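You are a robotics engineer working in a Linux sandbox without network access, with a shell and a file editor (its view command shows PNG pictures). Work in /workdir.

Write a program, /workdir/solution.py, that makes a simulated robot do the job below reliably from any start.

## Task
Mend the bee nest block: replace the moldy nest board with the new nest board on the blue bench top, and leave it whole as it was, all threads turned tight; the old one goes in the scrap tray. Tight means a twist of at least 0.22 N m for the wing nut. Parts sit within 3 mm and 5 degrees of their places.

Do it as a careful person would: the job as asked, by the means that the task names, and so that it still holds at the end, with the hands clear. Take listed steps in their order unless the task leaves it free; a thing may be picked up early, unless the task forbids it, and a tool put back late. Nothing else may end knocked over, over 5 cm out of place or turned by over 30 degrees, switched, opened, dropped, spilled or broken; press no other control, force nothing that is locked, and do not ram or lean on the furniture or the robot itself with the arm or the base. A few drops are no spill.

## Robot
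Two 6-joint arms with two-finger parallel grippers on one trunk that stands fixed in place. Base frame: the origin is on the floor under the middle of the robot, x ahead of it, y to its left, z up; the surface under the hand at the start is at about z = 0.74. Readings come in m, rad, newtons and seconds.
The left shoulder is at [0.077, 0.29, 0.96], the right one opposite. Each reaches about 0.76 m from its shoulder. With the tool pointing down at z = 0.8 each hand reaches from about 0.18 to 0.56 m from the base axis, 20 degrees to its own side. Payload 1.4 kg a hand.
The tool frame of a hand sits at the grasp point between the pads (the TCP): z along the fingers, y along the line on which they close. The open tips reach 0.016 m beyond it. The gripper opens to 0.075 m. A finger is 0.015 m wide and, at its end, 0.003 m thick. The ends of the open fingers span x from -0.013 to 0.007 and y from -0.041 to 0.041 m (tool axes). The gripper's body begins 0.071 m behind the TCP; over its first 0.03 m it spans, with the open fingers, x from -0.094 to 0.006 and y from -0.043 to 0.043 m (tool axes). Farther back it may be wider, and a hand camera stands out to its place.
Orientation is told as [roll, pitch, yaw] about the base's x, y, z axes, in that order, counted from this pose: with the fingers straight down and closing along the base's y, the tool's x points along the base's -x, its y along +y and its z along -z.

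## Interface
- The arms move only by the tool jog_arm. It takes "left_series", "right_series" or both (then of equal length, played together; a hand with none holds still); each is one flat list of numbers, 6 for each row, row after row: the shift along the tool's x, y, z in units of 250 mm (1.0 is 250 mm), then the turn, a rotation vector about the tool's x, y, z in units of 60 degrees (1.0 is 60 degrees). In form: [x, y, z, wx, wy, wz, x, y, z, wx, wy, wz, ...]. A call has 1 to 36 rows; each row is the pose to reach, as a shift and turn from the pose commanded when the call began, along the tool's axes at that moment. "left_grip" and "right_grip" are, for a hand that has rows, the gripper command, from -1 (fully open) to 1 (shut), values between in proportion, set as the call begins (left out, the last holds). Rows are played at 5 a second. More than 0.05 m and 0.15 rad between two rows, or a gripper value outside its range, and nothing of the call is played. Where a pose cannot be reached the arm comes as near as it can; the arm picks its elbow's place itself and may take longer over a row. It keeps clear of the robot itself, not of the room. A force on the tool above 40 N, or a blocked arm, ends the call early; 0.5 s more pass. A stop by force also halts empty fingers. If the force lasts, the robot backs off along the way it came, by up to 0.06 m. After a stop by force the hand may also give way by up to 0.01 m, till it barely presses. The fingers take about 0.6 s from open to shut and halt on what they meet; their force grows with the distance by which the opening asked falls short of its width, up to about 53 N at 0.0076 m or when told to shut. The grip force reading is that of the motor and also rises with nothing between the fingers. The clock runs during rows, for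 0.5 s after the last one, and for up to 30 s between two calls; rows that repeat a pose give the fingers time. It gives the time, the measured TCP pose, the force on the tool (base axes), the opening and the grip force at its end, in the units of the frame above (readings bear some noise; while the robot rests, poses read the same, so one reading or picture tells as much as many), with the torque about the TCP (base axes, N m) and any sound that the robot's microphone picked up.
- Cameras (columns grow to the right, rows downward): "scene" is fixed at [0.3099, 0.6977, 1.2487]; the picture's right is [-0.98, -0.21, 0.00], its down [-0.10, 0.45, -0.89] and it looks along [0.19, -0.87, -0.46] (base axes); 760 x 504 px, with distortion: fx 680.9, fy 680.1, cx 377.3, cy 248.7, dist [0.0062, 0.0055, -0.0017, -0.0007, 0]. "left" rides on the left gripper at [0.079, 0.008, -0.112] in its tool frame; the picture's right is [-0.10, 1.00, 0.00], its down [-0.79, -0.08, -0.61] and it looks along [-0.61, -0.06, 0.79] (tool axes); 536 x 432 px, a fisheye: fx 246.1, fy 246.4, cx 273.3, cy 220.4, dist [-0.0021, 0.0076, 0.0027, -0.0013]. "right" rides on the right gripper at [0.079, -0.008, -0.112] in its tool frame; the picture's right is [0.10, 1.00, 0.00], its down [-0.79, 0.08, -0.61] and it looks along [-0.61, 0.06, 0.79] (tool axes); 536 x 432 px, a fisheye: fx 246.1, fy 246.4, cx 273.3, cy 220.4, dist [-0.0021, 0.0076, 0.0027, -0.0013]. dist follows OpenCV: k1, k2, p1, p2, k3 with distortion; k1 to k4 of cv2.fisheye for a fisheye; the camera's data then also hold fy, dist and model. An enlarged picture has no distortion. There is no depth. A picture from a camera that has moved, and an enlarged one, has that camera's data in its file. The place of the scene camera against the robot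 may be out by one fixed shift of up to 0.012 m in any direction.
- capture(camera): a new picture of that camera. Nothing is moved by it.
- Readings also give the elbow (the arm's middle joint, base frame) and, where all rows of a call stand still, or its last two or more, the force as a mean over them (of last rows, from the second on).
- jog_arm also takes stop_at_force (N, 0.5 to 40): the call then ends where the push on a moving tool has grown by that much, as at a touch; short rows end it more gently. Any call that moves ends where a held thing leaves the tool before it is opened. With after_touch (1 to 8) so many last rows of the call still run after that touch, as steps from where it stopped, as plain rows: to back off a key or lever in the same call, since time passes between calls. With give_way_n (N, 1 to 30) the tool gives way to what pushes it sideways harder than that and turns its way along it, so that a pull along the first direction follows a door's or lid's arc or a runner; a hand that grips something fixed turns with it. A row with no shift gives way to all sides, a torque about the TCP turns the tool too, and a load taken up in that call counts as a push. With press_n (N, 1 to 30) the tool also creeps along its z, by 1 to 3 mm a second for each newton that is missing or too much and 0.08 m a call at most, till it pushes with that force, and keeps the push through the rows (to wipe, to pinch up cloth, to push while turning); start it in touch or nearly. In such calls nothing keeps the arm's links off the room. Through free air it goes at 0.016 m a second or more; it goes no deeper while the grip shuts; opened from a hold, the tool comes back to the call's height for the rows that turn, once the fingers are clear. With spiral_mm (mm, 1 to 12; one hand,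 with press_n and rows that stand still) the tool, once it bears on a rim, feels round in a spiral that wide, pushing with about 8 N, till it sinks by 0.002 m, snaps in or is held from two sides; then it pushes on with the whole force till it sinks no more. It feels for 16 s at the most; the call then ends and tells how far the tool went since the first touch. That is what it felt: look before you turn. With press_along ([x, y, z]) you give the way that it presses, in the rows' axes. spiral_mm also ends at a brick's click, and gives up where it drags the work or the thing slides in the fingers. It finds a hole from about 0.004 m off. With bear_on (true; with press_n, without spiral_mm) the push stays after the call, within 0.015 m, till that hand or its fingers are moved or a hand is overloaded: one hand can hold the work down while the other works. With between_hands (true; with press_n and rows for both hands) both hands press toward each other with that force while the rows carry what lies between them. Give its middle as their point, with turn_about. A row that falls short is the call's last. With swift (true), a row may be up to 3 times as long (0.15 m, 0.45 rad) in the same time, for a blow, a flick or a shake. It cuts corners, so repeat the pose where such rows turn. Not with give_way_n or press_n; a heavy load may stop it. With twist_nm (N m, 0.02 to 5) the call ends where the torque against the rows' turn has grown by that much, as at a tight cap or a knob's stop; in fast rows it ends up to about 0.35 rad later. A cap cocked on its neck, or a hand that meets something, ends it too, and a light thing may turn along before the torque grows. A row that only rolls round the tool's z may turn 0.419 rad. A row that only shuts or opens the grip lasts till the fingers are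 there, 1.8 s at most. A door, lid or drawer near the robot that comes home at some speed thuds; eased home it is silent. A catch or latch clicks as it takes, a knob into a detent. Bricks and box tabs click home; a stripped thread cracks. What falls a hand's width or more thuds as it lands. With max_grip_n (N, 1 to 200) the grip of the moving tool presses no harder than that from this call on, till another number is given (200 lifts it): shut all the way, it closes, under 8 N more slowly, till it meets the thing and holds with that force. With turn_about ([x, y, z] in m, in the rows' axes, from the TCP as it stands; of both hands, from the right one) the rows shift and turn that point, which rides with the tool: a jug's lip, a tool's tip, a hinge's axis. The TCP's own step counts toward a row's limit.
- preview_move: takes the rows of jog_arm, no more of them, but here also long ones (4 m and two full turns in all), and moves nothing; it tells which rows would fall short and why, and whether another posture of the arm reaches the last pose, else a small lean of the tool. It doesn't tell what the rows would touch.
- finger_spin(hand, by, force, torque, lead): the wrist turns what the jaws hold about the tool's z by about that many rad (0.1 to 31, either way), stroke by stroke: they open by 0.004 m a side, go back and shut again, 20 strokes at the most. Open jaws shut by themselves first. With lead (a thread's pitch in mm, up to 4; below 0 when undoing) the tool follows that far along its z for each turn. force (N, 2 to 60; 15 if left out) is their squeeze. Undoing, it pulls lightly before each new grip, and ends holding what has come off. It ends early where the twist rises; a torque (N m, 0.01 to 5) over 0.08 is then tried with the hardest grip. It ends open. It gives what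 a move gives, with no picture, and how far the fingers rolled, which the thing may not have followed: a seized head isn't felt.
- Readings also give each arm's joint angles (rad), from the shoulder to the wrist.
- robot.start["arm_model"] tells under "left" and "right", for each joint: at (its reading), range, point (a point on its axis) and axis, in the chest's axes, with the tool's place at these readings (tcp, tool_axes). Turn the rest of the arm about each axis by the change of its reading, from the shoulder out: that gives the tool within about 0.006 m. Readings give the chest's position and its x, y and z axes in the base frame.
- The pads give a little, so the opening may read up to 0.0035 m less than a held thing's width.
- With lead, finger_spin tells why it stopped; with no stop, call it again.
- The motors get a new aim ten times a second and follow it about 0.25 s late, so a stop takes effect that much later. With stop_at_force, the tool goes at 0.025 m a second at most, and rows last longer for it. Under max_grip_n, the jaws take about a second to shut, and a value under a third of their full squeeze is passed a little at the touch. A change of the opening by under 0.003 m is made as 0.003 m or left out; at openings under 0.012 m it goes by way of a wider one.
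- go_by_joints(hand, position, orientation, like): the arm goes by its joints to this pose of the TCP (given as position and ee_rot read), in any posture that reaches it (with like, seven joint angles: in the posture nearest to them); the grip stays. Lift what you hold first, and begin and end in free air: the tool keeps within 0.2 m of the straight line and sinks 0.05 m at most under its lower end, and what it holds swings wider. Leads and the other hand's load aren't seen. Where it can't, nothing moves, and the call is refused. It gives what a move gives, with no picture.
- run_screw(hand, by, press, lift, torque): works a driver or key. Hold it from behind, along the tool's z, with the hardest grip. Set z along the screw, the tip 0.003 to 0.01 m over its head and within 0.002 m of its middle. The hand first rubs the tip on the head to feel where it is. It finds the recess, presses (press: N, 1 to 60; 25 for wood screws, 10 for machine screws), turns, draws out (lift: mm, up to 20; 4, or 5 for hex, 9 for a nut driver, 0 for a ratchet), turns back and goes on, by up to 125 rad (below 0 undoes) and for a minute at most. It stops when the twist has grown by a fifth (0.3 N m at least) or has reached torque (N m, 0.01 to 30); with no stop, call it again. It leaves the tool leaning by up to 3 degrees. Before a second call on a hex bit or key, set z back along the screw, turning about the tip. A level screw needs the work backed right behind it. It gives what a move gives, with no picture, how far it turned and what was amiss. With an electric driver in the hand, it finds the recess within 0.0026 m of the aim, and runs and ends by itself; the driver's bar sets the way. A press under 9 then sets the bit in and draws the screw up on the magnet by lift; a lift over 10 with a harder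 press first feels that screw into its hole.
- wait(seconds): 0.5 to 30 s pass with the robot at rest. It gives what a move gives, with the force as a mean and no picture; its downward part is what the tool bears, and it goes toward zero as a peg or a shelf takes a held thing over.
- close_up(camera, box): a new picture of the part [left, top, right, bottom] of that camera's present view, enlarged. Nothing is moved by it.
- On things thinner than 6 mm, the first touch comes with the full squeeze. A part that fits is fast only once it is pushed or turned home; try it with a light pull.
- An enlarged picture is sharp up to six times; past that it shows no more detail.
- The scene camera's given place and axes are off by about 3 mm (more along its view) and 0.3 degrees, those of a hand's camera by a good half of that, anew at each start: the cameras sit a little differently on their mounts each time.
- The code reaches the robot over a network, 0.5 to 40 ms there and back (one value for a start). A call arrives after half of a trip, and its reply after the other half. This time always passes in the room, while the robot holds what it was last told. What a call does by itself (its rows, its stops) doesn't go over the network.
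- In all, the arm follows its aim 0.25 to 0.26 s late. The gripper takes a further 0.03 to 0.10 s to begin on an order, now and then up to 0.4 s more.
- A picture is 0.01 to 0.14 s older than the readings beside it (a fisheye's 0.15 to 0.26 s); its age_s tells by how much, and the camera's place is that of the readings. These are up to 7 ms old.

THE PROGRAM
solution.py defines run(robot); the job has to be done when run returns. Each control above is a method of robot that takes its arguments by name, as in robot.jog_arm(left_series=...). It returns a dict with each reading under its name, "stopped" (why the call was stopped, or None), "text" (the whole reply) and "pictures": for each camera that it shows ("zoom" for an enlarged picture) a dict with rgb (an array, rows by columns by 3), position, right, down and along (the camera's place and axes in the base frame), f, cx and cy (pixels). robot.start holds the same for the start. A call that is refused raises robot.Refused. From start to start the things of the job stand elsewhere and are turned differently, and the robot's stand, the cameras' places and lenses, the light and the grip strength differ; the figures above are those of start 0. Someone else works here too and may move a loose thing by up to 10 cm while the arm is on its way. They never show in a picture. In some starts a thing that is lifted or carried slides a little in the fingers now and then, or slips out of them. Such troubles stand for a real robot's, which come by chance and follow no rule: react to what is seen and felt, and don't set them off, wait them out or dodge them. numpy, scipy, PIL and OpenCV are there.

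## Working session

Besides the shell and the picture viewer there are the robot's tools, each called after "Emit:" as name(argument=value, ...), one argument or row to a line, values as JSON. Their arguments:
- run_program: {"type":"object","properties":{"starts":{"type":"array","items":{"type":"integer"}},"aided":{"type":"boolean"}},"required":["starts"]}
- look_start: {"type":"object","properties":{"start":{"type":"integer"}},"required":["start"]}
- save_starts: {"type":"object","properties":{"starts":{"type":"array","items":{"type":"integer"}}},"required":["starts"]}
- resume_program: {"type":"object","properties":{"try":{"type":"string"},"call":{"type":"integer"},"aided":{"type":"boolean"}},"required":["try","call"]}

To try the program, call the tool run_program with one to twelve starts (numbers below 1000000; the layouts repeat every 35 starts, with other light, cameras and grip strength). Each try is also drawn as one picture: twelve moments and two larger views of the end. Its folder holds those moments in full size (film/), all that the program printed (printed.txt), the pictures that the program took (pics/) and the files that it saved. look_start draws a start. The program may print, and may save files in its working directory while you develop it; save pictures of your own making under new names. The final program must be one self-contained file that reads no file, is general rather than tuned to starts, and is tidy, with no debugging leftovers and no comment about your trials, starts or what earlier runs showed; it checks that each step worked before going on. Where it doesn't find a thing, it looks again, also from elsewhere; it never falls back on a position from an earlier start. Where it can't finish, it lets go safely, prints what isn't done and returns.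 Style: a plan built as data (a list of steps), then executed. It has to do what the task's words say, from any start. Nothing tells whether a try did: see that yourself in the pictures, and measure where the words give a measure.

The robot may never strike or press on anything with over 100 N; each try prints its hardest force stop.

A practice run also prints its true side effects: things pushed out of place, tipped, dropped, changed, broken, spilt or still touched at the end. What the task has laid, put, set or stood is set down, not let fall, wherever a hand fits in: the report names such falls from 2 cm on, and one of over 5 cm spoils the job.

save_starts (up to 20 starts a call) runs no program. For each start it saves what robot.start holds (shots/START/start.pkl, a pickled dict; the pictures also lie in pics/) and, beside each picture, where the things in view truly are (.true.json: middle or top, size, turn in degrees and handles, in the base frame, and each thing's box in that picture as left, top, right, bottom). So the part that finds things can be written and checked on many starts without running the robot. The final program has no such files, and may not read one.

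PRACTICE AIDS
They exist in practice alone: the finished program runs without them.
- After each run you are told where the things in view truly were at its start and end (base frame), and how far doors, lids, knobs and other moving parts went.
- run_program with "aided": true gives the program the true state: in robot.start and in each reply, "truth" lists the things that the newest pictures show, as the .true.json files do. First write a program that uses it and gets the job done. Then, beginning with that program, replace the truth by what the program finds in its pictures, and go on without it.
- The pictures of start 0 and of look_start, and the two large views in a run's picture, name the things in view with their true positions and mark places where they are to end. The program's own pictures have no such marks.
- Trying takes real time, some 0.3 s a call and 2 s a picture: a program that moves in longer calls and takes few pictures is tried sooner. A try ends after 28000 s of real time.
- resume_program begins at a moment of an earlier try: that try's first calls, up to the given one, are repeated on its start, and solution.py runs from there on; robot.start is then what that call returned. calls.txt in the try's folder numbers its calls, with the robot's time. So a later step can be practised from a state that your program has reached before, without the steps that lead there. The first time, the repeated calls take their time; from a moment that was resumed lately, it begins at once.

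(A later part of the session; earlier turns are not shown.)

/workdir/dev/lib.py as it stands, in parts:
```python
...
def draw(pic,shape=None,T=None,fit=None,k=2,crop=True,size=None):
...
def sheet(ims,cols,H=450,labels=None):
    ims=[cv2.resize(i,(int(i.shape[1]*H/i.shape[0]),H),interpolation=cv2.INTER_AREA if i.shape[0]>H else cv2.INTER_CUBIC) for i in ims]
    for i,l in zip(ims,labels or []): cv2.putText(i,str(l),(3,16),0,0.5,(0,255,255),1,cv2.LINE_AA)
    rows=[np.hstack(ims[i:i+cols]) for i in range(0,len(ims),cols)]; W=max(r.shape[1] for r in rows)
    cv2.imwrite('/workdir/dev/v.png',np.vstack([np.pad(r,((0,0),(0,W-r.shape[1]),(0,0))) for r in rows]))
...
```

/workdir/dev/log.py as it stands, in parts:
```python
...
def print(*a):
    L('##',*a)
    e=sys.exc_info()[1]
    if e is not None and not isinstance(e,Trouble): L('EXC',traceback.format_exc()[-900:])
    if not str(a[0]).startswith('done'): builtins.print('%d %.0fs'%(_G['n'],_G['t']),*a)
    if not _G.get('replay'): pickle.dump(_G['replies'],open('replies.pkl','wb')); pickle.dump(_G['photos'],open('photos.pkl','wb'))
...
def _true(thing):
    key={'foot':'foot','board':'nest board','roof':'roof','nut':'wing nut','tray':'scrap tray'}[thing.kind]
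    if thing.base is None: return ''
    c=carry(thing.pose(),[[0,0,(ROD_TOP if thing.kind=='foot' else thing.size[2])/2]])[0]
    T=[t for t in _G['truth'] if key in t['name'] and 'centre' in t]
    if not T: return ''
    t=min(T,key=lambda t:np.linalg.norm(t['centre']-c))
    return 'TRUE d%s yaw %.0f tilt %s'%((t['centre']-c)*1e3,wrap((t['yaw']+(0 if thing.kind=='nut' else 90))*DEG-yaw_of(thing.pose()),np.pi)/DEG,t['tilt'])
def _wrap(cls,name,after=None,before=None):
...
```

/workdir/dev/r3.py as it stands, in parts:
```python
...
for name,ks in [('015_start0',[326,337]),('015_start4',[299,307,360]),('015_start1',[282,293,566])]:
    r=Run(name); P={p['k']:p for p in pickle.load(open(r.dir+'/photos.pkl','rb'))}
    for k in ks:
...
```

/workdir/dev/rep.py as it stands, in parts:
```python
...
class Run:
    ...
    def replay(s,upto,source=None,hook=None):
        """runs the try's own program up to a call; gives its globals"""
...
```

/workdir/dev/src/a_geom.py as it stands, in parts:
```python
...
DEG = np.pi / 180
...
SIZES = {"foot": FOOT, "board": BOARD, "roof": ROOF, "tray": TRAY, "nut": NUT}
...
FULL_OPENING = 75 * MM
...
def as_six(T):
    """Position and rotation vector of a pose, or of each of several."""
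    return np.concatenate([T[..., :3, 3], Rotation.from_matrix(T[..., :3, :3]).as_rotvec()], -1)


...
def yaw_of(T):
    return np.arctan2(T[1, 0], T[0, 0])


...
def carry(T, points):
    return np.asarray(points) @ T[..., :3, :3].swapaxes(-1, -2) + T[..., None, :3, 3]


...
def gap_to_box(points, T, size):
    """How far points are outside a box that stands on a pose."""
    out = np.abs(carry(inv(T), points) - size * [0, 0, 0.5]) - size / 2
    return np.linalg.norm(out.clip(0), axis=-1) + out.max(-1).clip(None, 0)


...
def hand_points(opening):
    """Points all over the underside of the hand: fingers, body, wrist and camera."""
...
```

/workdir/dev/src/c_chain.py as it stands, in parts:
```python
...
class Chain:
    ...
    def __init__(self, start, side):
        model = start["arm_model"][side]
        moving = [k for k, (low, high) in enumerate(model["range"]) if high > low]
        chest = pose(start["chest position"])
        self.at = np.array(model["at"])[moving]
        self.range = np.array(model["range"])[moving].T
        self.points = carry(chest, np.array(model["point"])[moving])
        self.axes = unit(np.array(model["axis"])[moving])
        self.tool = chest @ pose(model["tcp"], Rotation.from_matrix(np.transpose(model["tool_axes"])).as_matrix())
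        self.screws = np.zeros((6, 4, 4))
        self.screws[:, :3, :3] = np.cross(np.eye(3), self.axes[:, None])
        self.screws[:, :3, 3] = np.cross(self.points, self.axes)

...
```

View /workdir/dev/v.png

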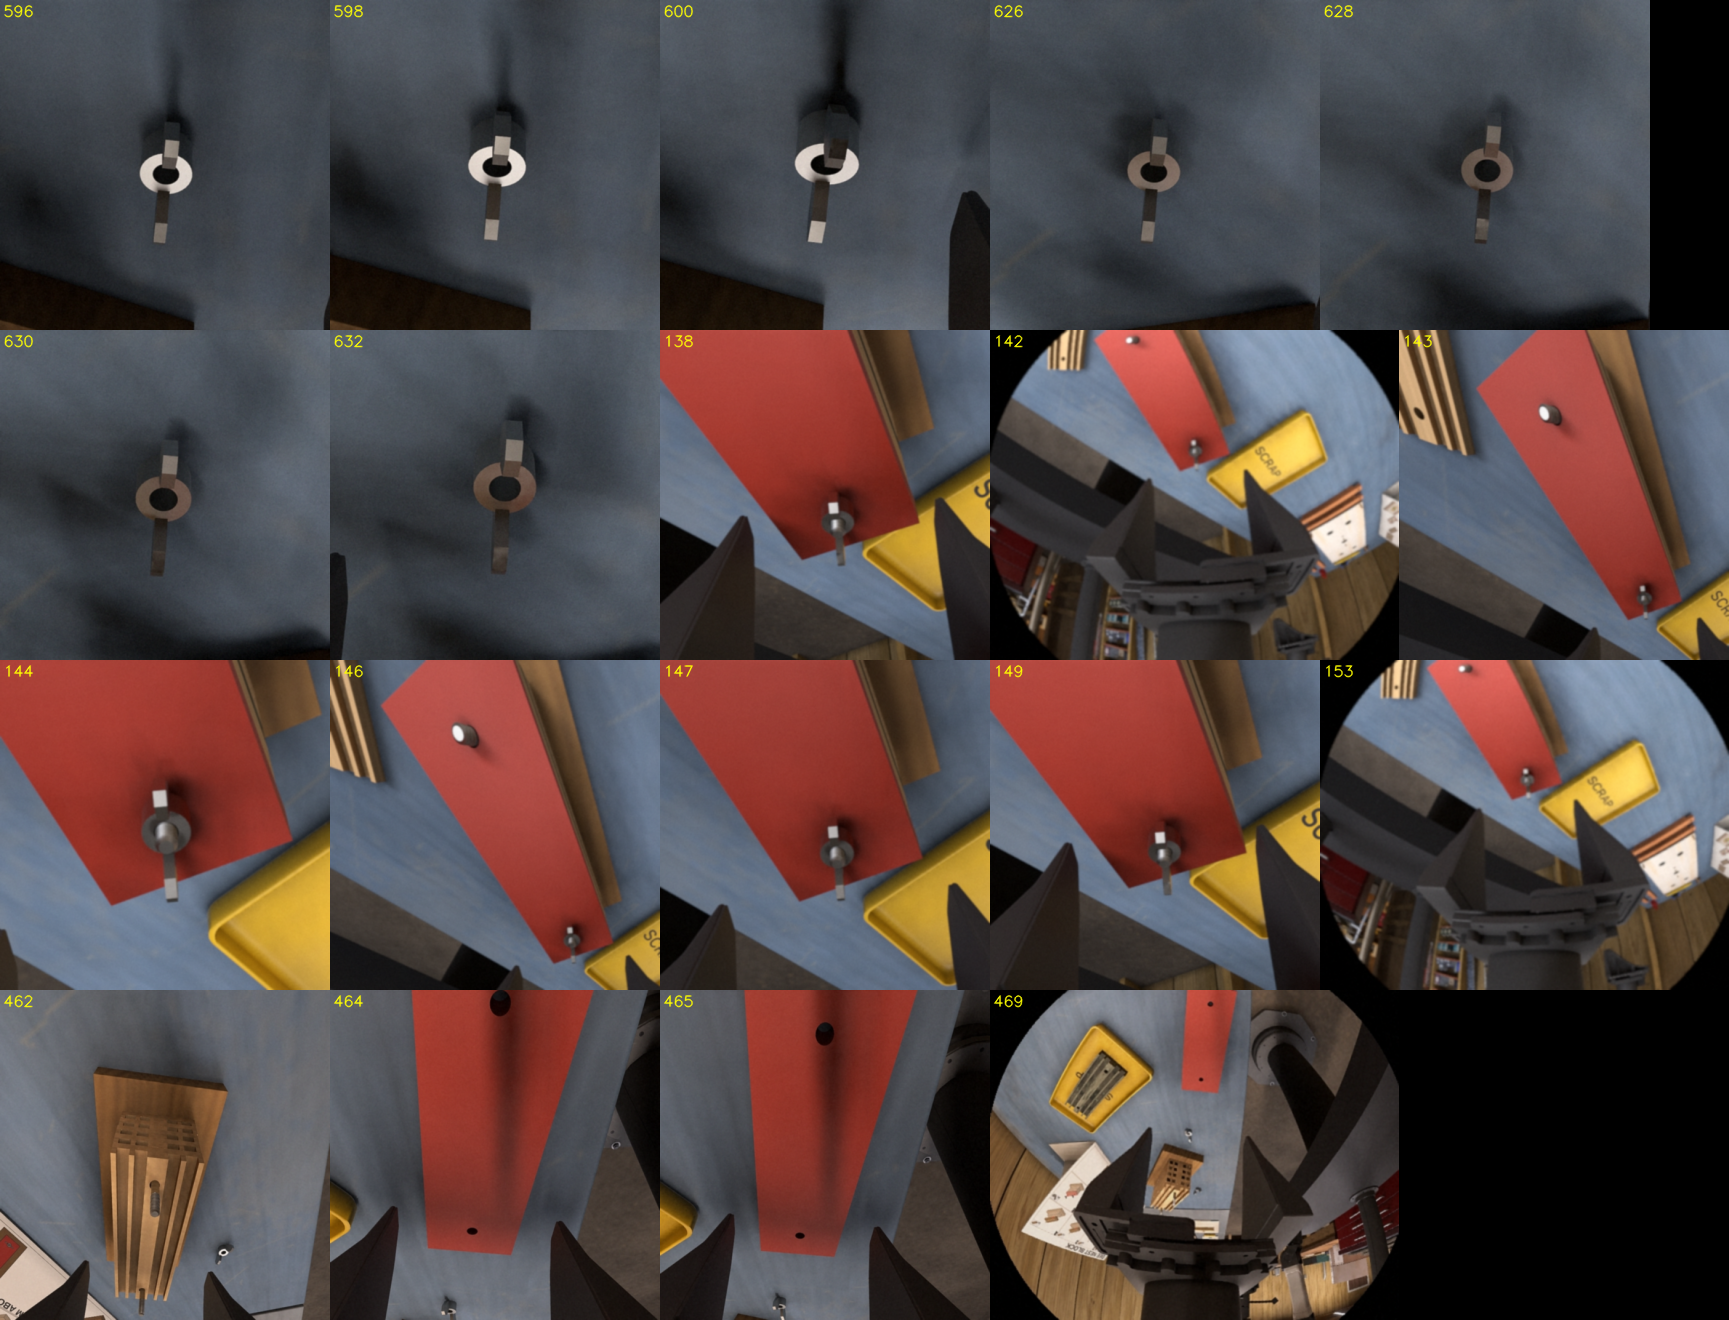

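```bash
cd /workdir/dev; cat > a.py <<'E'
from rep import *
r=Run('017_start30')
P=pickle.load(open(r.dir+'/photos.pkl','rb'))
for p in P:
    if p['k'] in (598,600,610,612,630,632,644):
        print(p['k'],'tool',as_six(p['tool'])[:3]*1e3)
        for n,(kind,T,_,_) in p['things'].items():
            g=gap_to_box(carry(p['tool'],hand_points(FULL_OPENING)),T,SIZES[kind]); 
            if g.min()<0.05: print('   ',n,T[:3,3]*1e3,'yaw %.0f'%(yaw_of(T)/DEG),'gap %.1f'%(g.min()*1e3),hand_points(FULL_OPENING)[g.argmin()]*1e3)
for k in [597,599,601,603,609,611,629,631,633,643]:
    rep=r.R[k][2]; print(k,rep['right_force'],rep['right_wrist_torque'],rep['right_joint angles'],rep['right_elbow'],rep['text'][:200].replace('\n',' | '))
print(r.R[0][2]['arm_model']['right']['range'])
for k in [590,600,612,632,644,660]:
    print(k,[(t['name'],t.get('centre'),t.get('yaw')) for t in r.R[k][2]['truth'] if 'board' not in t['name']])
E
python3 a.py; grep -n "spot wing nut 2" ../runs/017_start30/log.txt; ls ../runs/017_start30/film
```

```text
598 tool [ 317.85 -204.1   781.05]
    the block [402.87 -64.83 740.  ] yaw 60 gap 43.8 [-23.75 -46.25  -3.  ]
    nest board 2 [402.87 -64.83 777.  ] yaw 60 gap 46.5 [-42.5 -52.  -22. ]
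    nest board 4 [402.87 -64.83 807.  ] yaw 60 gap 33.1 [-61.25 -57.75 -41.  ]
    nest board 5 [402.87 -64.83 822.  ] yaw 60 gap 27.9 [-61.25 -57.75 -41.  ]
    the roof [402.87 -64.83 837.  ] yaw 60 gap 16.5 [-80.  -63.5 -60. ]
    wing nut 2 [ 320.07 -198.97  740.  ] yaw 80 gap 29.9 [  7.  -37.5  16. ]
    the new nest board [402.87 -64.83 792.  ] yaw 60 gap 40.9 [-42.5 -52.  -22. ]
    the scrap tray [ 437.55 -300.68  740.  ] yaw 33 gap 50.0 [  7.5  -46.25  -3.  ]
600 tool [ 327.72 -197.09  766.59]
    the block [402.87 -64.83 740.  ] yaw 60 gap 27.9 [-23.75 -46.25  -3.  ]
    nest board 1 [402.87 -64.83 762.  ] yaw 60 gap 41.6 [-42.5 -52.  -22. ]
    nest board 2 [402.87 -64.83 777.  ] yaw 60 gap 33.6 [-42.5 -52.  -22. ]
    nest board 4 [402.87 -64.83 807.  ] yaw 60 gap 22.2 [-61.25 -57.75 -41.  ]
    nest board 5 [402.87 -64.83 822.  ] yaw 60 gap 20.9 [-61.25 -57.75 -41.  ]
    the roof [402.87 -64.83 837.  ] yaw 60 gap 7.9 [-94. -50. -62.]
    wing nut 2 [ 320.08 -198.78  740.  ] yaw 80 gap 23.2 [ 7.  37.5 16. ]
    the new nest board [402.87 -64.83 792.  ] yaw 60 gap 30.6 [-61.25 -57.75 -41.  ]
    the scrap tray [ 437.55 -300.68  740.  ] yaw 33 gap 44.7 [  8. -52. -22.]
610 tool [ 317.52 -204.46  779.8 ]
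    the block [402.9  -64.85 740.  ] yaw 60 gap 43.1 [-23.75 -46.25  -3.  ]
    nest board 2 [402.9  -64.85 777.  ] yaw 60 gap 45.8 [-42.5 -52.  -22. ]
    nest board 4 [402.9  -64.85 807.  ] yaw 60 gap 32.3 [-61.25 -57.75 -41.  ]
    nest board 5 [402.9  -64.85 822.  ] yaw 60 gap 27.7 [-61.25 -57.75 -41.  ]
    the roof [402.9  -64.85 837.  ] yaw 60 gap 15.2 [-80.  -63.5 -60. ]
    wing nut 2 [ 320.44 -198.95  740.  ] yaw 80 gap 29.1 [  7.  -37.5  16. ]
    the new nest board [402.9  -64.85 792.  ] yaw 60 gap 40.7 [-42.5 -52.  -22. ]
    the scrap tray [ 437.54 -300.7   740.  ] yaw 33 gap 49.6 [  7.5  -46.25  -3.  ]
612 tool [ 317.7  -203.6   757.79]
    the block [402.9  -64.84 740.  ] yaw 60 gap 32.4 [-23.75 -46.25  -3.  ]
    nest board 1 [402.9  -64.84 762.  ] yaw 60 gap 42.3 [-42.5 -52.  -22. ]
    nest board 2 [402.9  -64.84 777.  ] yaw 60 gap 36.7 [-61.25 -57.75 -41.  ]
    nest board 4 [402.9  -64.84 807.  ] yaw 60 gap 24.6 [-80.  -63.5 -60. ]
    nest board 5 [402.9  -64.84 822.  ] yaw 60 gap 12.7 [-94. -50. -62.]
    the roof [402.9  -64.84 837.  ] yaw 60 gap 2.0 [-94. -50. -62.]
    wing nut 2 [ 320.21 -198.69  740.  ] yaw 80 gap 29.2 [ -5.  -37.5  16. ]
    the new nest board [402.9  -64.84 792.  ] yaw 60 gap 28.8 [-61.25 -57.75 -41.  ]
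    the scrap tray [ 437.54 -300.7   740.  ] yaw 33 gap 40.1 [  8. -52. -22.]
630 tool [ 316.53 -202.54  785.57]
    the block [402.86 -64.76 740.  ] yaw 60 gap 42.8 [-23.75  46.25  -3.  ]
    nest board 2 [402.86 -64.76 777.  ] yaw 60 gap 42.7 [-42.5  52.  -22. ]
    nest board 4 [402.86 -64.76 807.  ] yaw 60 gap 26.5 [-61.25  57.75 -41.  ]
    nest board 5 [402.86 -64.76 822.  ] yaw 60 gap 22.1 [-61.25  57.75 -41.  ]
    the roof [402.86 -64.76 837.  ] yaw 60 gap 7.8 [-80.   37.5 -60. ]
    wing nut 2 [ 317.74 -201.7   740.  ] yaw 40 gap 32.3 [  7.  -37.5  16. ]
    the new nest board [402.86 -64.76 792.  ] yaw 60 gap 37.0 [-61.25  57.75 -41.  ]
    the scrap tray [ 437.56 -300.66  740.  ] yaw 33 gap 45.2 [  7.  -40.5  16. ]
632 tool [ 324.46 -190.13  774.63]
    the block [402.86 -64.77 740.  ] yaw 60 gap 28.9 [-23.75  46.25  -3.  ]
    nest board 1 [402.86 -64.77 762.  ] yaw 60 gap 39.9 [-23.75  46.25  -3.  ]
    nest board 2 [402.86 -64.77 777.  ] yaw 60 gap 31.0 [-42.5  52.  -22. ]
    nest board 4 [402.86 -64.77 807.  ] yaw 60 gap 17.5 [-61.25  37.5  -41.  ]
    nest board 5 [402.86 -64.77 822.  ] yaw 60 gap 14.9 [-61.25  37.5  -41.  ]
    the roof [402.86 -64.77 837.  ] yaw 60 gap 1.3 [-80.   37.5 -60. ]
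    wing nut 2 [ 318.39 -201.86  740.  ] yaw 40 gap 25.0 [  1.  -37.5  16. ]
    the new nest board [402.86 -64.77 792.  ] yaw 60 gap 26.0 [-42.5  52.  -22. ]
    the scrap tray [ 437.55 -300.66  740.  ] yaw 33 gap 46.1 [  7.5  -46.25  -3.  ]
644 tool [ 313.57 -205.15  758.43]
    the block [402.9  -64.77 740.  ] yaw 60 gap 35.7 [-23.75  46.25  -3.  ]
    nest board 1 [402.9  -64.77 762.  ] yaw 60 gap 48.3 [-42.5  52.  -22. ]
    nest board 2 [402.9  -64.77 777.  ] yaw 60 gap 43.2 [-61.25  57.75 -41.  ]
    nest board 4 [402.9  -64.77 807.  ] yaw 60 gap 28.5 [-94.  50. -62.]
    nest board 5 [402.9  -64.77 822.  ] yaw 60 gap 15.5 [-94.  50. -62.]
    the roof [402.9  -64.77 837.  ] yaw 60 gap 5.7 [-94.  50. -62.]
    wing nut 2 [ 318.24 -201.43  740.  ] yaw 40 gap 30.8 [  7.  -37.5  16. ]
    the new nest board [402.9  -64.77 792.  ] yaw 60 gap 36.3 [-61.25  57.75 -41.  ]
    the scrap tray [ 437.54 -300.67  740.  ] yaw 33 gap 34.4 [  8. -52. -22.]
597 [-0.1, -0.2, 1.5] [-0.09, -0.01, 0.01] [0.291, 0.264, 0.0, 2.402, 0.326, 1.227, -1.052] [0.145, -0.274, 1.2151] t: 972.2 | left_position: [0.2028, 0.419, 1.0022] | left_ee_rot: [0.009, -0.019, 0.524] | left_force: [0.0, -0.2, 0.4] | left_mean force: [0.02, 0.25, -0.15] | left_wrist_torque: [0.02, -0.01, 0.0] | left_width: 
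599 [-4.1, -2.7, 8.1] [0.65, -0.74, -0.08] [0.288, 0.318, 0.0, 2.421, 0.204, 1.201, -1.063] [0.1579, -0.271, 1.2109] t: 974.2 | left_position: [0.2028, 0.419, 1.0022] | left_ee_rot: [0.009, -0.019, 0.524] | left_force: [-0.3, -0.1, -0.1] | left_mean force: [-0.06, -0.09, -0.18] | left_wrist_torque: [0.03, -0.01, -0.04] | left_w
601 [-2.9, -4.2, 9.1] [0.78, -0.85, -0.05] [0.288, 0.318, 0.0, 2.423, 0.197, 1.204, -1.061] [0.1579, -0.271, 1.2109] t: 976.0 | left_position: [0.2028, 0.419, 1.0022] | left_ee_rot: [0.009, -0.019, 0.524] | left_force: [0.0, 0.2, 0.5] | left_mean force: [-0.03, -0.17, -0.12] | left_wrist_torque: [0.0, -0.01, -0.01] | left_width
603 [-4.9, -5.3, 9.1] [0.85, -1.0, -0.04] [0.29, 0.319, 0.0, 2.421, 0.201, 1.206, -1.059] [0.1579, -0.271, 1.2109] t: 979.5 | left_position: [0.2028, 0.419, 1.0022] | left_ee_rot: [0.009, -0.019, 0.524] | left_force: [0.4, 0.1, 0.8] | left_mean force: [-0.04, -0.12, 0.28] | left_wrist_torque: [0.02, -0.02, 0.02] | left_width:
609 [-0.1, 1.1, 0.9] [-0.01, 0.07, -0.01] [0.288, 0.269, 0.0, 2.402, 0.326, 1.227, -1.063] [0.1462, -0.274, 1.2149] t: 990.5 | left_position: [0.2029, 0.4182, 1.0017] | left_ee_rot: [0.009, -0.018, 0.52] | left_force: [-0.5, -0.3, 1.3] | left_mean force: [0.26, 0.54, 1.09] | left_wrist_torque: [0.0, 0.01, -0.02] | left_width: 
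611 [0.1, -0.8, 0.9] [-0.04, -0.01, 0.0] [0.293, 0.347, 0.0, 2.424, 0.222, 1.222, -1.058] [0.165, -0.2679, 1.2082] t: 992.5 | left_position: [0.2029, 0.4182, 1.0016] | left_ee_rot: [0.009, -0.018, 0.52] | left_force: [-0.8, 0.7, 0.5] | left_mean force: [0.01, 0.5, 0.65] | left_wrist_torque: [0.0, 0.02, -0.05] | left_width: 0.
629 [-1.8, -0.1, 5.8] [0.44, -0.21, 0.02] [0.36, 0.304, 0.0, 2.318, 0.361, 1.477, -0.298] [0.153, -0.265, 1.2121] t: 1015.0 | left_position: [0.2029, 0.4177, 1.0012] | left_ee_rot: [0.009, -0.016, 0.52] | left_force: [-0.7, -1.2, 0.5] | left_mean force: [0.24, 0.4, 0.18] | left_wrist_torque: [-0.03, -0.02, -0.01] | left_widt
631 [-6.5, -6.1, 17.8] [1.72, -0.92, 0.24] [0.349, 0.335, 0.0, 2.334, 0.258, 1.401, -0.318] [0.16, -0.264, 1.2091] t: 1017.2 | left_position: [0.2029, 0.4176, 1.0011] | left_ee_rot: [0.009, -0.016, 0.52] | left_force: [-0.2, -0.7, 0.7] | left_mean force: [0.26, 0.07, 0.74] | left_wrist_torque: [-0.02, -0.01, -0.02] | left_wid
633 [-4.7, -8.6, 19.3] [2.05, -0.98, 0.2] [0.351, 0.335, 0.0, 2.339, 0.248, 1.396, -0.311] [0.16, -0.2632, 1.2091] t: 1019.3 | left_position: [0.2028, 0.4176, 1.0011] | left_ee_rot: [0.009, -0.016, 0.52] | left_force: [0.6, 1.0, 1.1] | left_mean force: [0.03, 0.69, 0.48] | left_wrist_torque: [-0.01, 0.02, -0.04] | left_width:
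643 [-0.9, 1.1, 1.3] [0.01, 0.03, -0.04] [0.319, 0.293, 0.0, 2.525, 0.01, 1.412, -0.321] [0.1519, -0.2701, 1.213] t: 1035.8 | left_position: [0.2037, 0.4172, 1.0011] | left_ee_rot: [0.009, -0.015, 0.518] | left_force: [-1.0, 0.1, -0.2] | left_mean force: [-0.86, 0.2, -0.62] | left_wrist_torque: [-0.03, -0.02, -0.02] | left_w
[[-2.58309, 3.01942], [-1.53589, 2.05949], [0.0, 0.0], [0.03491, 3.05433], [-1.53589, 1.53589], [0.03491, 3.10669], [-2.05949, 2.05949]]
590 [('wing nut', [0.319, -0.197, 0.749], -100.0), ('wing nut', [0.434, -0.014, 0.862], -94.0), ('scrap tray', None, -58.0), ('nest block foot', [0.405, -0.064, 0.804], -30.0), ('scrap tray', [0.434, -0.299, 0.751], -58.0), ('mini hive roof', [0.32, 0.55, 0.755], -90.0), ('leaflet', [0.753, -0.095, 0.873], -92.0), ('mini frame', [0.5, 0.477, 0.795], -90.0), ('frame feeder', [0.5, 0.432, 0.795], -90.0)]
600 [('wing nut', [0.319, -0.197, 0.749], -100.0), ('wing nut', [0.438, -0.009, 0.862], -93.0), ('scrap tray', None, -58.0), ('scrap tray', [0.434, -0.299, 0.751], -58.0), ('nest block foot', [0.41, -0.06, 0.804], -29.0), ('mini hive roof', [0.32, 0.55, 0.755], -90.0), ('short batten', [0.457, -0.527, 0.749], 0.0), ('mini frame', [0.5, 0.477, 0.795], -90.0), ('frame feeder', [0.5, 0.432, 0.795], -90.0)]
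612 [('wing nut', [0.319, -0.197, 0.749], -100.0), ('wing nut', [0.438, -0.009, 0.862], -93.0), ('scrap tray', None, -58.0), ('scrap tray', [0.434, -0.299, 0.751], -58.0), ('nest block foot', [0.41, -0.06, 0.804], -28.0), ('mini hive roof', [0.32, 0.55, 0.755], -90.0), ('short batten', [0.457, -0.527, 0.749], 0.0), ('mini frame', [0.5, 0.477, 0.795], -90.0), ('frame feeder', [0.5, 0.432, 0.795], -90.0)]
632 [('wing nut', [0.316, -0.201, 0.749], -140.0), ('wing nut', [0.444, -0.002, 0.862], -92.0), ('scrap tray', None, -58.0), ('scrap tray', [0.434, -0.299, 0.751], -58.0), ('nest block foot', [0.417, -0.053, 0.804], -28.0), ('mini hive roof', [0.32, 0.55, 0.755], -90.0), ('frame feeder', [0.5, 0.432, 0.795], -90.0), ('mini frame', [0.5, 0.477, 0.795], -90.0), ('short batten', [0.457, -0.527, 0.749], 0.0)]
644 [('wing nut', [0.316, -0.201, 0.749], -140.0), ('wing nut', [0.445, -0.001, 0.862], -93.0), ('scrap tray', None, -58.0), ('scrap tray', [0.434, -0.299, 0.751], -58.0), ('nest block foot', [0.417, -0.052, 0.804], -29.0), ('mini hive roof', [0.32, 0.55, 0.755], -90.0), ('short batten', [0.457, -0.527, 0.749], 0.0), ('frame feeder', [0.5, 0.432, 0.795], -90.0), ('mini frame', [0.5, 0.477, 0.795], -90.0)]
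660 [('wing nut', [0.318, -0.199, 0.749], -120.0), ('wing nut', [0.445, -0.001, 0.862], -93.0), ('scrap tray', None, -58.0), ('scrap tray', [0.434, -0.299, 0.751], -58.0), ('nest block foot', [0.417, -0.052, 0.804], -29.0), ('mini hive roof', [0.32, 0.55, 0.755], -90.0), ('short batten', [0.457, -0.527, 0.749], 0.0), ('frame feeder', [0.5, 0.432, 0.795], -90.0), ('mini frame', [0.5, 0.477, 0.795], -90.0)]
298: 216  389.7  spot wing nut 2 0.95 right grasp (2.5 0.6 20.6 | 15.4 t170.8) (320.0 -200.0 740.0 | 80.0 t0.0)
753: 594  966.0  spot wing nut 2 -0.01 right grasp (-4.1 0.0 19.3 | 180.0 t160.0) (320.0 -200.0 740.0 | 40.0 t0.0)
768: 606  985.5  spot wing nut 2 -0.07 right grasp (-4.1 0.0 19.3 | 180.0 t160.0) (320.0 -200.0 740.0 | 40.0 t0.0)
808: 638 1029.1  spot wing nut 2 0.26 right grasp (-4.1 0.0 19.3 | 180.0 t160.0) (320.0 -200.0 740.0 | 60.0 t0.0)
00_0s.png
01_41s.png
02_96s.png
03_142s.png
04_239s.png
05_333s.png
06_514s.png
07_708s.png
08_873s.png
09_1032s.png
10_1274s.png
11_1457s.png
```

View /workdir/runs/017_start30/film.png

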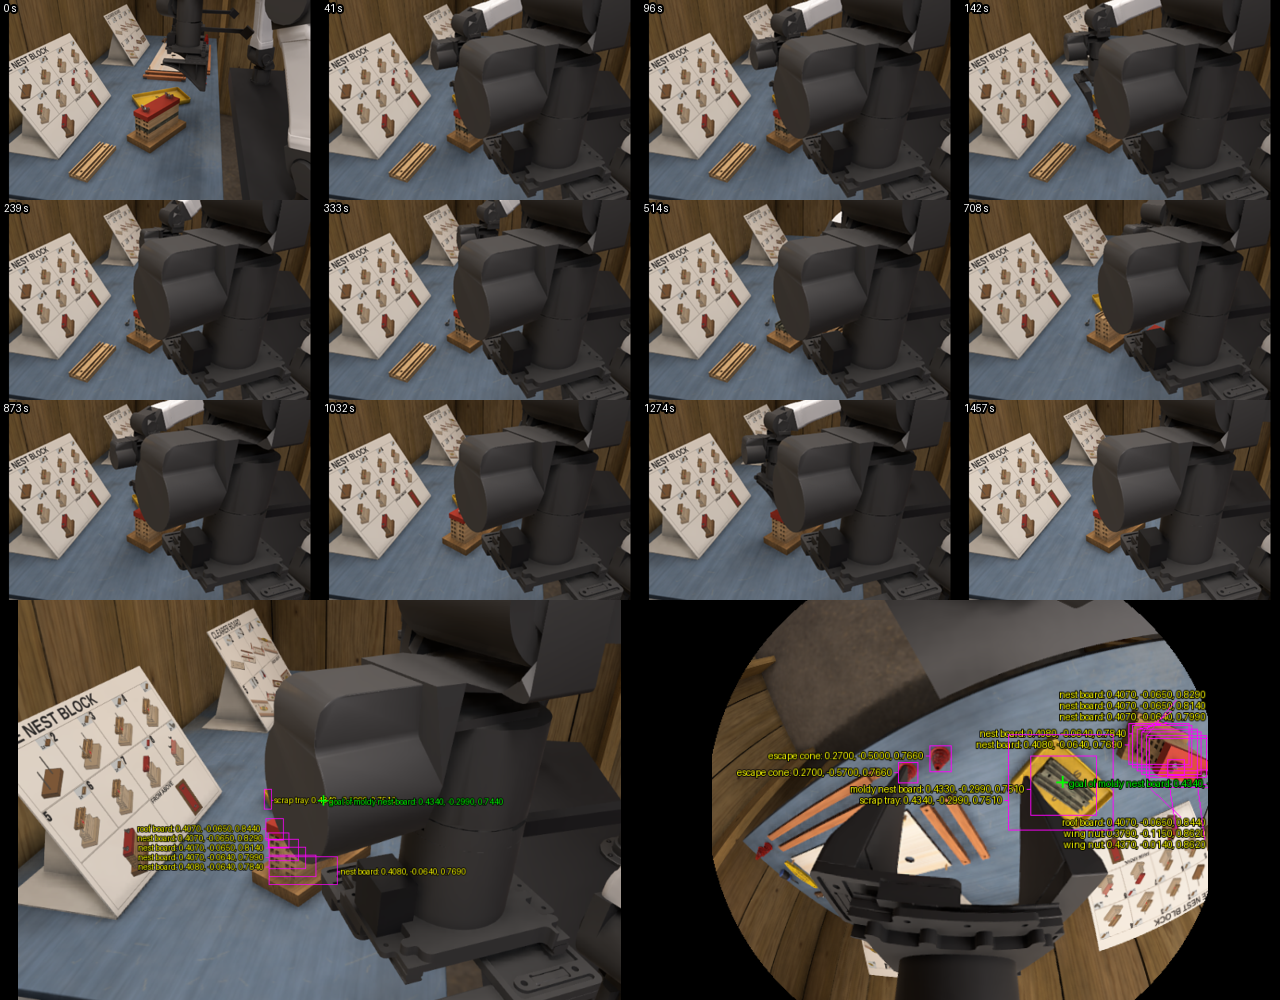

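```bash
cd /workdir/runs; for d in 01[4-7]_*; do grep -n "STOP\|SOUND" $d/log.txt | grep -v torque | while IFS=: read ln rest; do echo "$d $(echo $rest | cut -c1-110)"; sed -n "$((ln-2)),$((ln-1))p" $d/log.txt | cut -c1-120 | sed 's/^/        /'; done; done | head -120
```

```text
015_start1 277 475.8 STOP stopped in row 5 (left hand): the held thing left the tool; the commanded pose is now the measu
         275  473.1     line l go [-1.3  0.4 -1.8] err [ 0.6 -0.1 -0.3 -0.9 -4.1 -0.9]
         276  474.4     grip 0 -> 57.1 F 55.7 moved [-0.1  0.   0.1  0.1  0.1 -0.1]
015_start5 163 277.9 STOP stopped in row 4 (left hand): the held thing left the tool; the commanded pose is now the measu
         161  275.5     line l go [ 2.5 -1.1  2.6] err [ 1.1 -0.9  2.1 -2.7 -4.5 -0.1]
         162  276.9     grip 9 -> 11.7 F 21.6 moved [-0.3  0.2 -0.   0.9  1.3  0.1]
017_start11 201 365.9 STOP stopped in row 7 (right hand): the held thing left the tool; the commanded pose is now the meas
         199  362.9     line r go [0.9 1.1 0.3] err [ 2.   1.4  2.9  4.9 -5.7 -0.1]
         200  364.2     grip 9 -> 11.8 F 27.9 moved [-1.4 -1.2 -0.  -4.8  5.6  0.1]
017_start14 123 211.6 STOP stopped in row 4 (left hand): the held thing left the tool; the commanded pose is now the measu
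         121  209.0     line l go [ 0.4 -0.   2.4] err [-1.4  0.4 -1.7  2.4  7.4 -0.7]
         122  210.3     line l go [ 1.4 -0.4  1.7] err [ 2.2 -1.2  2.8 -3.8 -7.6 -1.1]
017_start30 446 705.5 STOP stopped in row 7 (right hand): the held thing left the tool; the commanded pose is now the meas
         445  703.6    fit the roof r q 0.89 n 119 d [0.  0.1 0.  5.2 0.6 0.7] sd [0.1 0.1 0.1 7.5 1.8 0.9] 
         445  703.6   held the roof moved [0.  0.1 0.  5.2 0.6 0.7] w 57.0 (299.0 -20.0 774.8 | 59.7 t0.3) TRUE d[1.  1.1 0.2] y
017_start7 371 625.1 STOP stopped in row 8 (left hand): the held thing left the tool; the commanded pose is now the measu
         369  621.9     line l go [-0.5  0.9 -0.9] err [ 0.1 -0.   0.1 -0.2 -1.4 -0.8]
         370  623.2     grip 0 -> 57.2 F 55.1 moved [ 0.  -0.   0.  -0.2 -0.1  0. ]grep: 014_start1/log.txt: No such file or directory
```

```bash
cd /workdir/runs; for d in 017_start1 017_start4 017_start21 017_start25 017_start33; do echo $d; awk '/## done: screw wing nut 2/{f=1} f&&/turn .*push -12/{printf "%s:%s ", $6, $10} f&&/nut rise/{printf "[%s] ", $5} f&&/## done/{print substr($0,15)}' $d/log.txt | cut -c1-400; done; for d in 017_*; do echo $d $(grep -c "line_up" $d/log.txt) $(grep "line_up" $d/log.txt | grep -vc "aim \[0. 0. 0.\]") pecks $(awk '/line_up/{n++} /## done: (put|screw)/{printf "%d ", n/2; n=0}' $d/log.txt) held-moves $(grep "held" $d/log.txt | awk -F'[][]' '{split($2,a," "); if (a[1]^2+a[3]^2>9) printf "(%s) ", $2}'); done
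```

```text
017_start1
 done: screw wing nut 2 on
[0.39] [0.27] 36:0.10 33:0.08 29:0.13 19:0.15 8:0.13 -2:0.14 -11:0.16 -21:0.14 -31:0.20 -41:0.22 -51:0.27 -61:0.25 -71:0.30 -74:0.31 -78:0.28 -82:0.33 -86:0.36 -90:0.35 -94:0.39 [-0.52] 82:0.38 78:0.40 74:0.44 [-0.85]  done: tighten wing nut 1
[0.56] [-0.11] 10:0.12 6:0.16 2:0.15 -8:0.14 -19:0.10 -28:0.17 -38:0.19 -48:0.25 -58:0.23 -68:0.28 -72:0.25 -82:0.28 -86:0.29 -90:0.30 -93:0.31 [0.01] 83:0.32 79:0.35 75:0.33 71:0.36 68:0.39 64:0.37 60:0.41 56:0.38 52:0.42 [0.17]  done: tighten wing nut 2
[0.24] [-0.47] 85:0.10 82:0.13 78:0.18 69:0.34 65:0.36 61:0.38 57:0.37 53:0.38 49:0.42 45:0.33 42:0.51 [-0.27]  done: check that wing nut 1 is still tight
[0.71] [0.51] 65:0.15 61:0.12 57:0.10 49:0.38 45:0.42 41:0.46 [0.34]  done: check that wing nut 2 is still tight
 done: put the block back in its place
 done: look the block over
 done: take the hands away
017_start4
 done: screw wing nut 2 on
[0.48] [0.04] 28:0.14 25:0.08 21:0.14 11:0.19 0:0.19 -9:0.19 -19:0.21 -29:0.24 -39:0.25 -49:0.25 -59:0.30 -63:0.29 -67:0.30 -71:0.32 -75:0.31 -78:0.35 -82:0.34 -86:0.40 -90:0.38 -95:0.38 [0.18] 83:0.32 79:0.39 75:0.41 71:0.41 [0.01]  done: tighten wing nut 1
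[0.30] [0.31] 18:0.13 14:0.11 11:0.15 1:0.15 -9:0.15 -19:0.19 -29:0.14 -39:0.18 -49:0.24 -59:0.25 -69:0.24 -79:0.28 -82:0.26 -93:0.28 [0.06] 84:0.30 80:0.32 76:0.36 72:0.34 68:0.37 64:0.35 61:0.41 57:0.38 53:0.41 49:0.37 45:0.42 41:0.53 [0.19]  done: tighten wing nut 2
[0.70] [0.51] 85:0.15 81:0.15 77:0.09 69:0.31 65:0.39 61:0.35 57:0.36 53:0.41 49:0.40 45:0.41 [0.44]  done: check that wing nut 1 is still tight
[0.25] [0.29] 57:0.15 53:0.14 49:0.11 40:0.32 37:0.44 33:0.49 [0.12]  done: check that wing nut 2 is still tight
 done: put the block back in its place
 done: look the block over
 done: take the hands away
017_start21
 done: screw wing nut 2 on
[0.81] [0.58] -1:0.14 -5:0.14 -9:0.16 -19:0.19 -29:0.10 -39:0.16 -49:0.15 -59:0.22 -69:0.21 -78:0.22 -88:0.24 [-0.20] 87:0.28 82:0.33 79:0.31 75:0.26 65:0.33 61:0.33 57:0.36 53:0.35 49:0.36 46:0.49 42:0.44 [0.40]  done: tighten wing nut 1
[0.42] [0.60] 87:0.33 83:0.42 79:0.35 75:0.34 71:0.34 67:0.36 63:0.44 60:0.37 56:0.40 [0.39]  done: tighten wing nut 2
[0.14] [0.37] 58:0.15 54:0.09 50:0.13 41:0.36 38:0.40 34:0.41 30:0.44 [0.65]  done: check that wing nut 1 is still tight
[0.73] [0.74] 70:0.13 66:0.10 63:0.09 54:0.46 50:0.43 46:0.44 [0.51]  done: check that wing nut 2 is still tight
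 done: put the block back in its place
 done: look the block over
 done: take the hands away
017_start25
 done: screw wing nut 2 on
[0.09] [0.07] 87:0.30 83:0.40 79:0.32 76:0.35 72:0.33 67:0.40 64:0.40 60:0.42 [-0.05]  done: tighten wing nut 1
[0.56] [0.53] -13:0.18 -17:0.21 -21:0.16 -32:0.12 -41:0.16 -51:0.21 -61:0.23 -71:0.23 -81:0.30 -84:0.29 -88:0.32 -92:0.29 [-0.09] 85:0.31 81:0.34 77:0.36 73:0.33 69:0.34 65:0.36 62:0.38 58:0.36 54:0.42 50:0.47 [0.22]  done: tighten wing nut 2
[0.34] [0.15] 76:0.05 73:0.14 69:0.13 60:0.39 56:0.38 52:0.43 48:0.43 [0.07]  done: check that wing nut 1 is still tight
[0.28] [0.25] 67:0.16 63:0.11 59:0.20 51:0.39 47:0.46 43:0.50 [0.14]  done: check that wing nut 2 is still tight
 done: put the block back in its place
 done: look the block over
 done: take the hands away
017_start33
 done: screw wing nut 2 on
[0.19] [0.32] 13:0.19 9:0.13 5:0.17 -5:0.15 -15:0.15 -25:0.21 -34:0.21 -45:0.26 -54:0.28 -59:0.27 -68:0.28 -72:0.31 -76:0.37 -80:0.34 -84:0.34 -88:0.29 -92:0.35 -96:0.37 [0.03] 80:0.33 77:0.36 73:0.44 69:0.41 [0.23]  done: tighten wing nut 1
[0.81] [0.56] 12:0.13 8:0.13 3:0.13 -6:0.15 -16:0.17 -26:0.17 -36:0.15 -46:0.17 -56:0.22 -66:0.25 -76:0.26 -86:0.28 -89:0.31 -94:0.33 [0.49] 83:0.31 80:0.37 76:0.35 72:0.33 68:0.39 64:0.37 60:0.43 56:0.46 [0.50]  done: tighten wing nut 2
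[0.27] [0.31] 85:0.07 82:0.13 78:0.22 69:0.35 65:0.36 61:0.36 57:0.43 53:0.36 49:0.38 46:0.45 42:0.48 [0.15]  done: check that wing nut 1 is still tight
[0.51] [0.43] 73:0.13 70:0.14 66:0.17 57:0.34 53:0.39 49:0.37 45:0.42 41:0.41 37:0.46 [0.35]  done: check that wing nut 2 is still tight
 done: put the block back in its place
 done: look the block over
 done: take the hands away
017_start0 0 0 pecks held-moves
017_start1 12 0 pecks 0 1 1 1 1 1 1 0 held-moves (-0.7 -0.1 -4.5 -6.2 68.6 3.6) (-0.8 0.1 -2.9 -4.3 81.3 3.8) (-0.8 -0. -3.1 -5.2 67.2 3.2) ( -0.4 0.3 3.2 -14.8 19.2 -0.4)
017_start11 14 0 pecks 0 1 2 1 1 1 1 0 held-moves
017_start14 12 0 pecks 0 1 1 1 1 1 1 0 held-moves
017_start16 28 10 pecks 0 2 1 1 1 8 1 0 held-moves
017_start21 14 0 pecks 0 1 1 1 2 1 1 0 held-moves (-0.3 0.2 4.6 -1.4 19.2 2.8)
017_start25 26 4 pecks 0 1 1 5 3 2 1 0 held-moves
017_start26 18 0 pecks 0 2 1 1 1 2 2 0 held-moves
017_start30 12 0 pecks 0 1 1 1 1 1 1 0 held-moves
017_start33 12 0 pecks 0 1 1 1 1 1 1 0 held-moves (-0.6 -0. -3. -2.6 60.2 -0.6) (-1.9 0. 4.9 1.5 21.3 -0. )
017_start4 16 0 pecks 0 1 1 1 1 3 1 0 held-moves
017_start7 12 0 pecks 0 1 1 1 1 1 1 0 held-moves
```

```bash
cd /workdir/dev; cat > a.py <<'E'
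from rep import *
r=Run('017_start1'); ims=[]; lab=[]
def hook(G):
    g=G['_G']
    def h(s,arm,thing,T,spread,b,res):
        if g['n'] in (130,131,132,133,138,144,147,149) and b:
            ims.append(draw(b[1],fit=b[0],k=3)); lab.append('%d %s %.2f'%(g['n'],thing.name,b[0].quality))
    g['hook']=h
r.replay(150,hook=hook)
sheet(ims[:12],4,H=440,labels=lab); print(lab)
E
time python3 a.py
```

```text
138 236s trying to take off wing nut 2: cannot make out wing nut 2 on its rod
149 246s trying to take off wing nut 2: cannot make out wing nut 2 on its rod
['130 the block 0.66', '131 the block 0.64', '131 wing nut 2 0.48', '133 the block 0.68', '133 wing nut 2 0.50', '138 the block 0.71', '138 wing nut 2 0.32', '138 wing nut 2 0.34', '144 wing nut 2 0.50', '147 the block 0.66', '147 wing nut 2 0.46', '149 the block 0.71', '149 wing nut 2 0.30', '149 wing nut 2 0.32']
real	0m17.205s
user	0m28.480s
sys	0m0.526s
```

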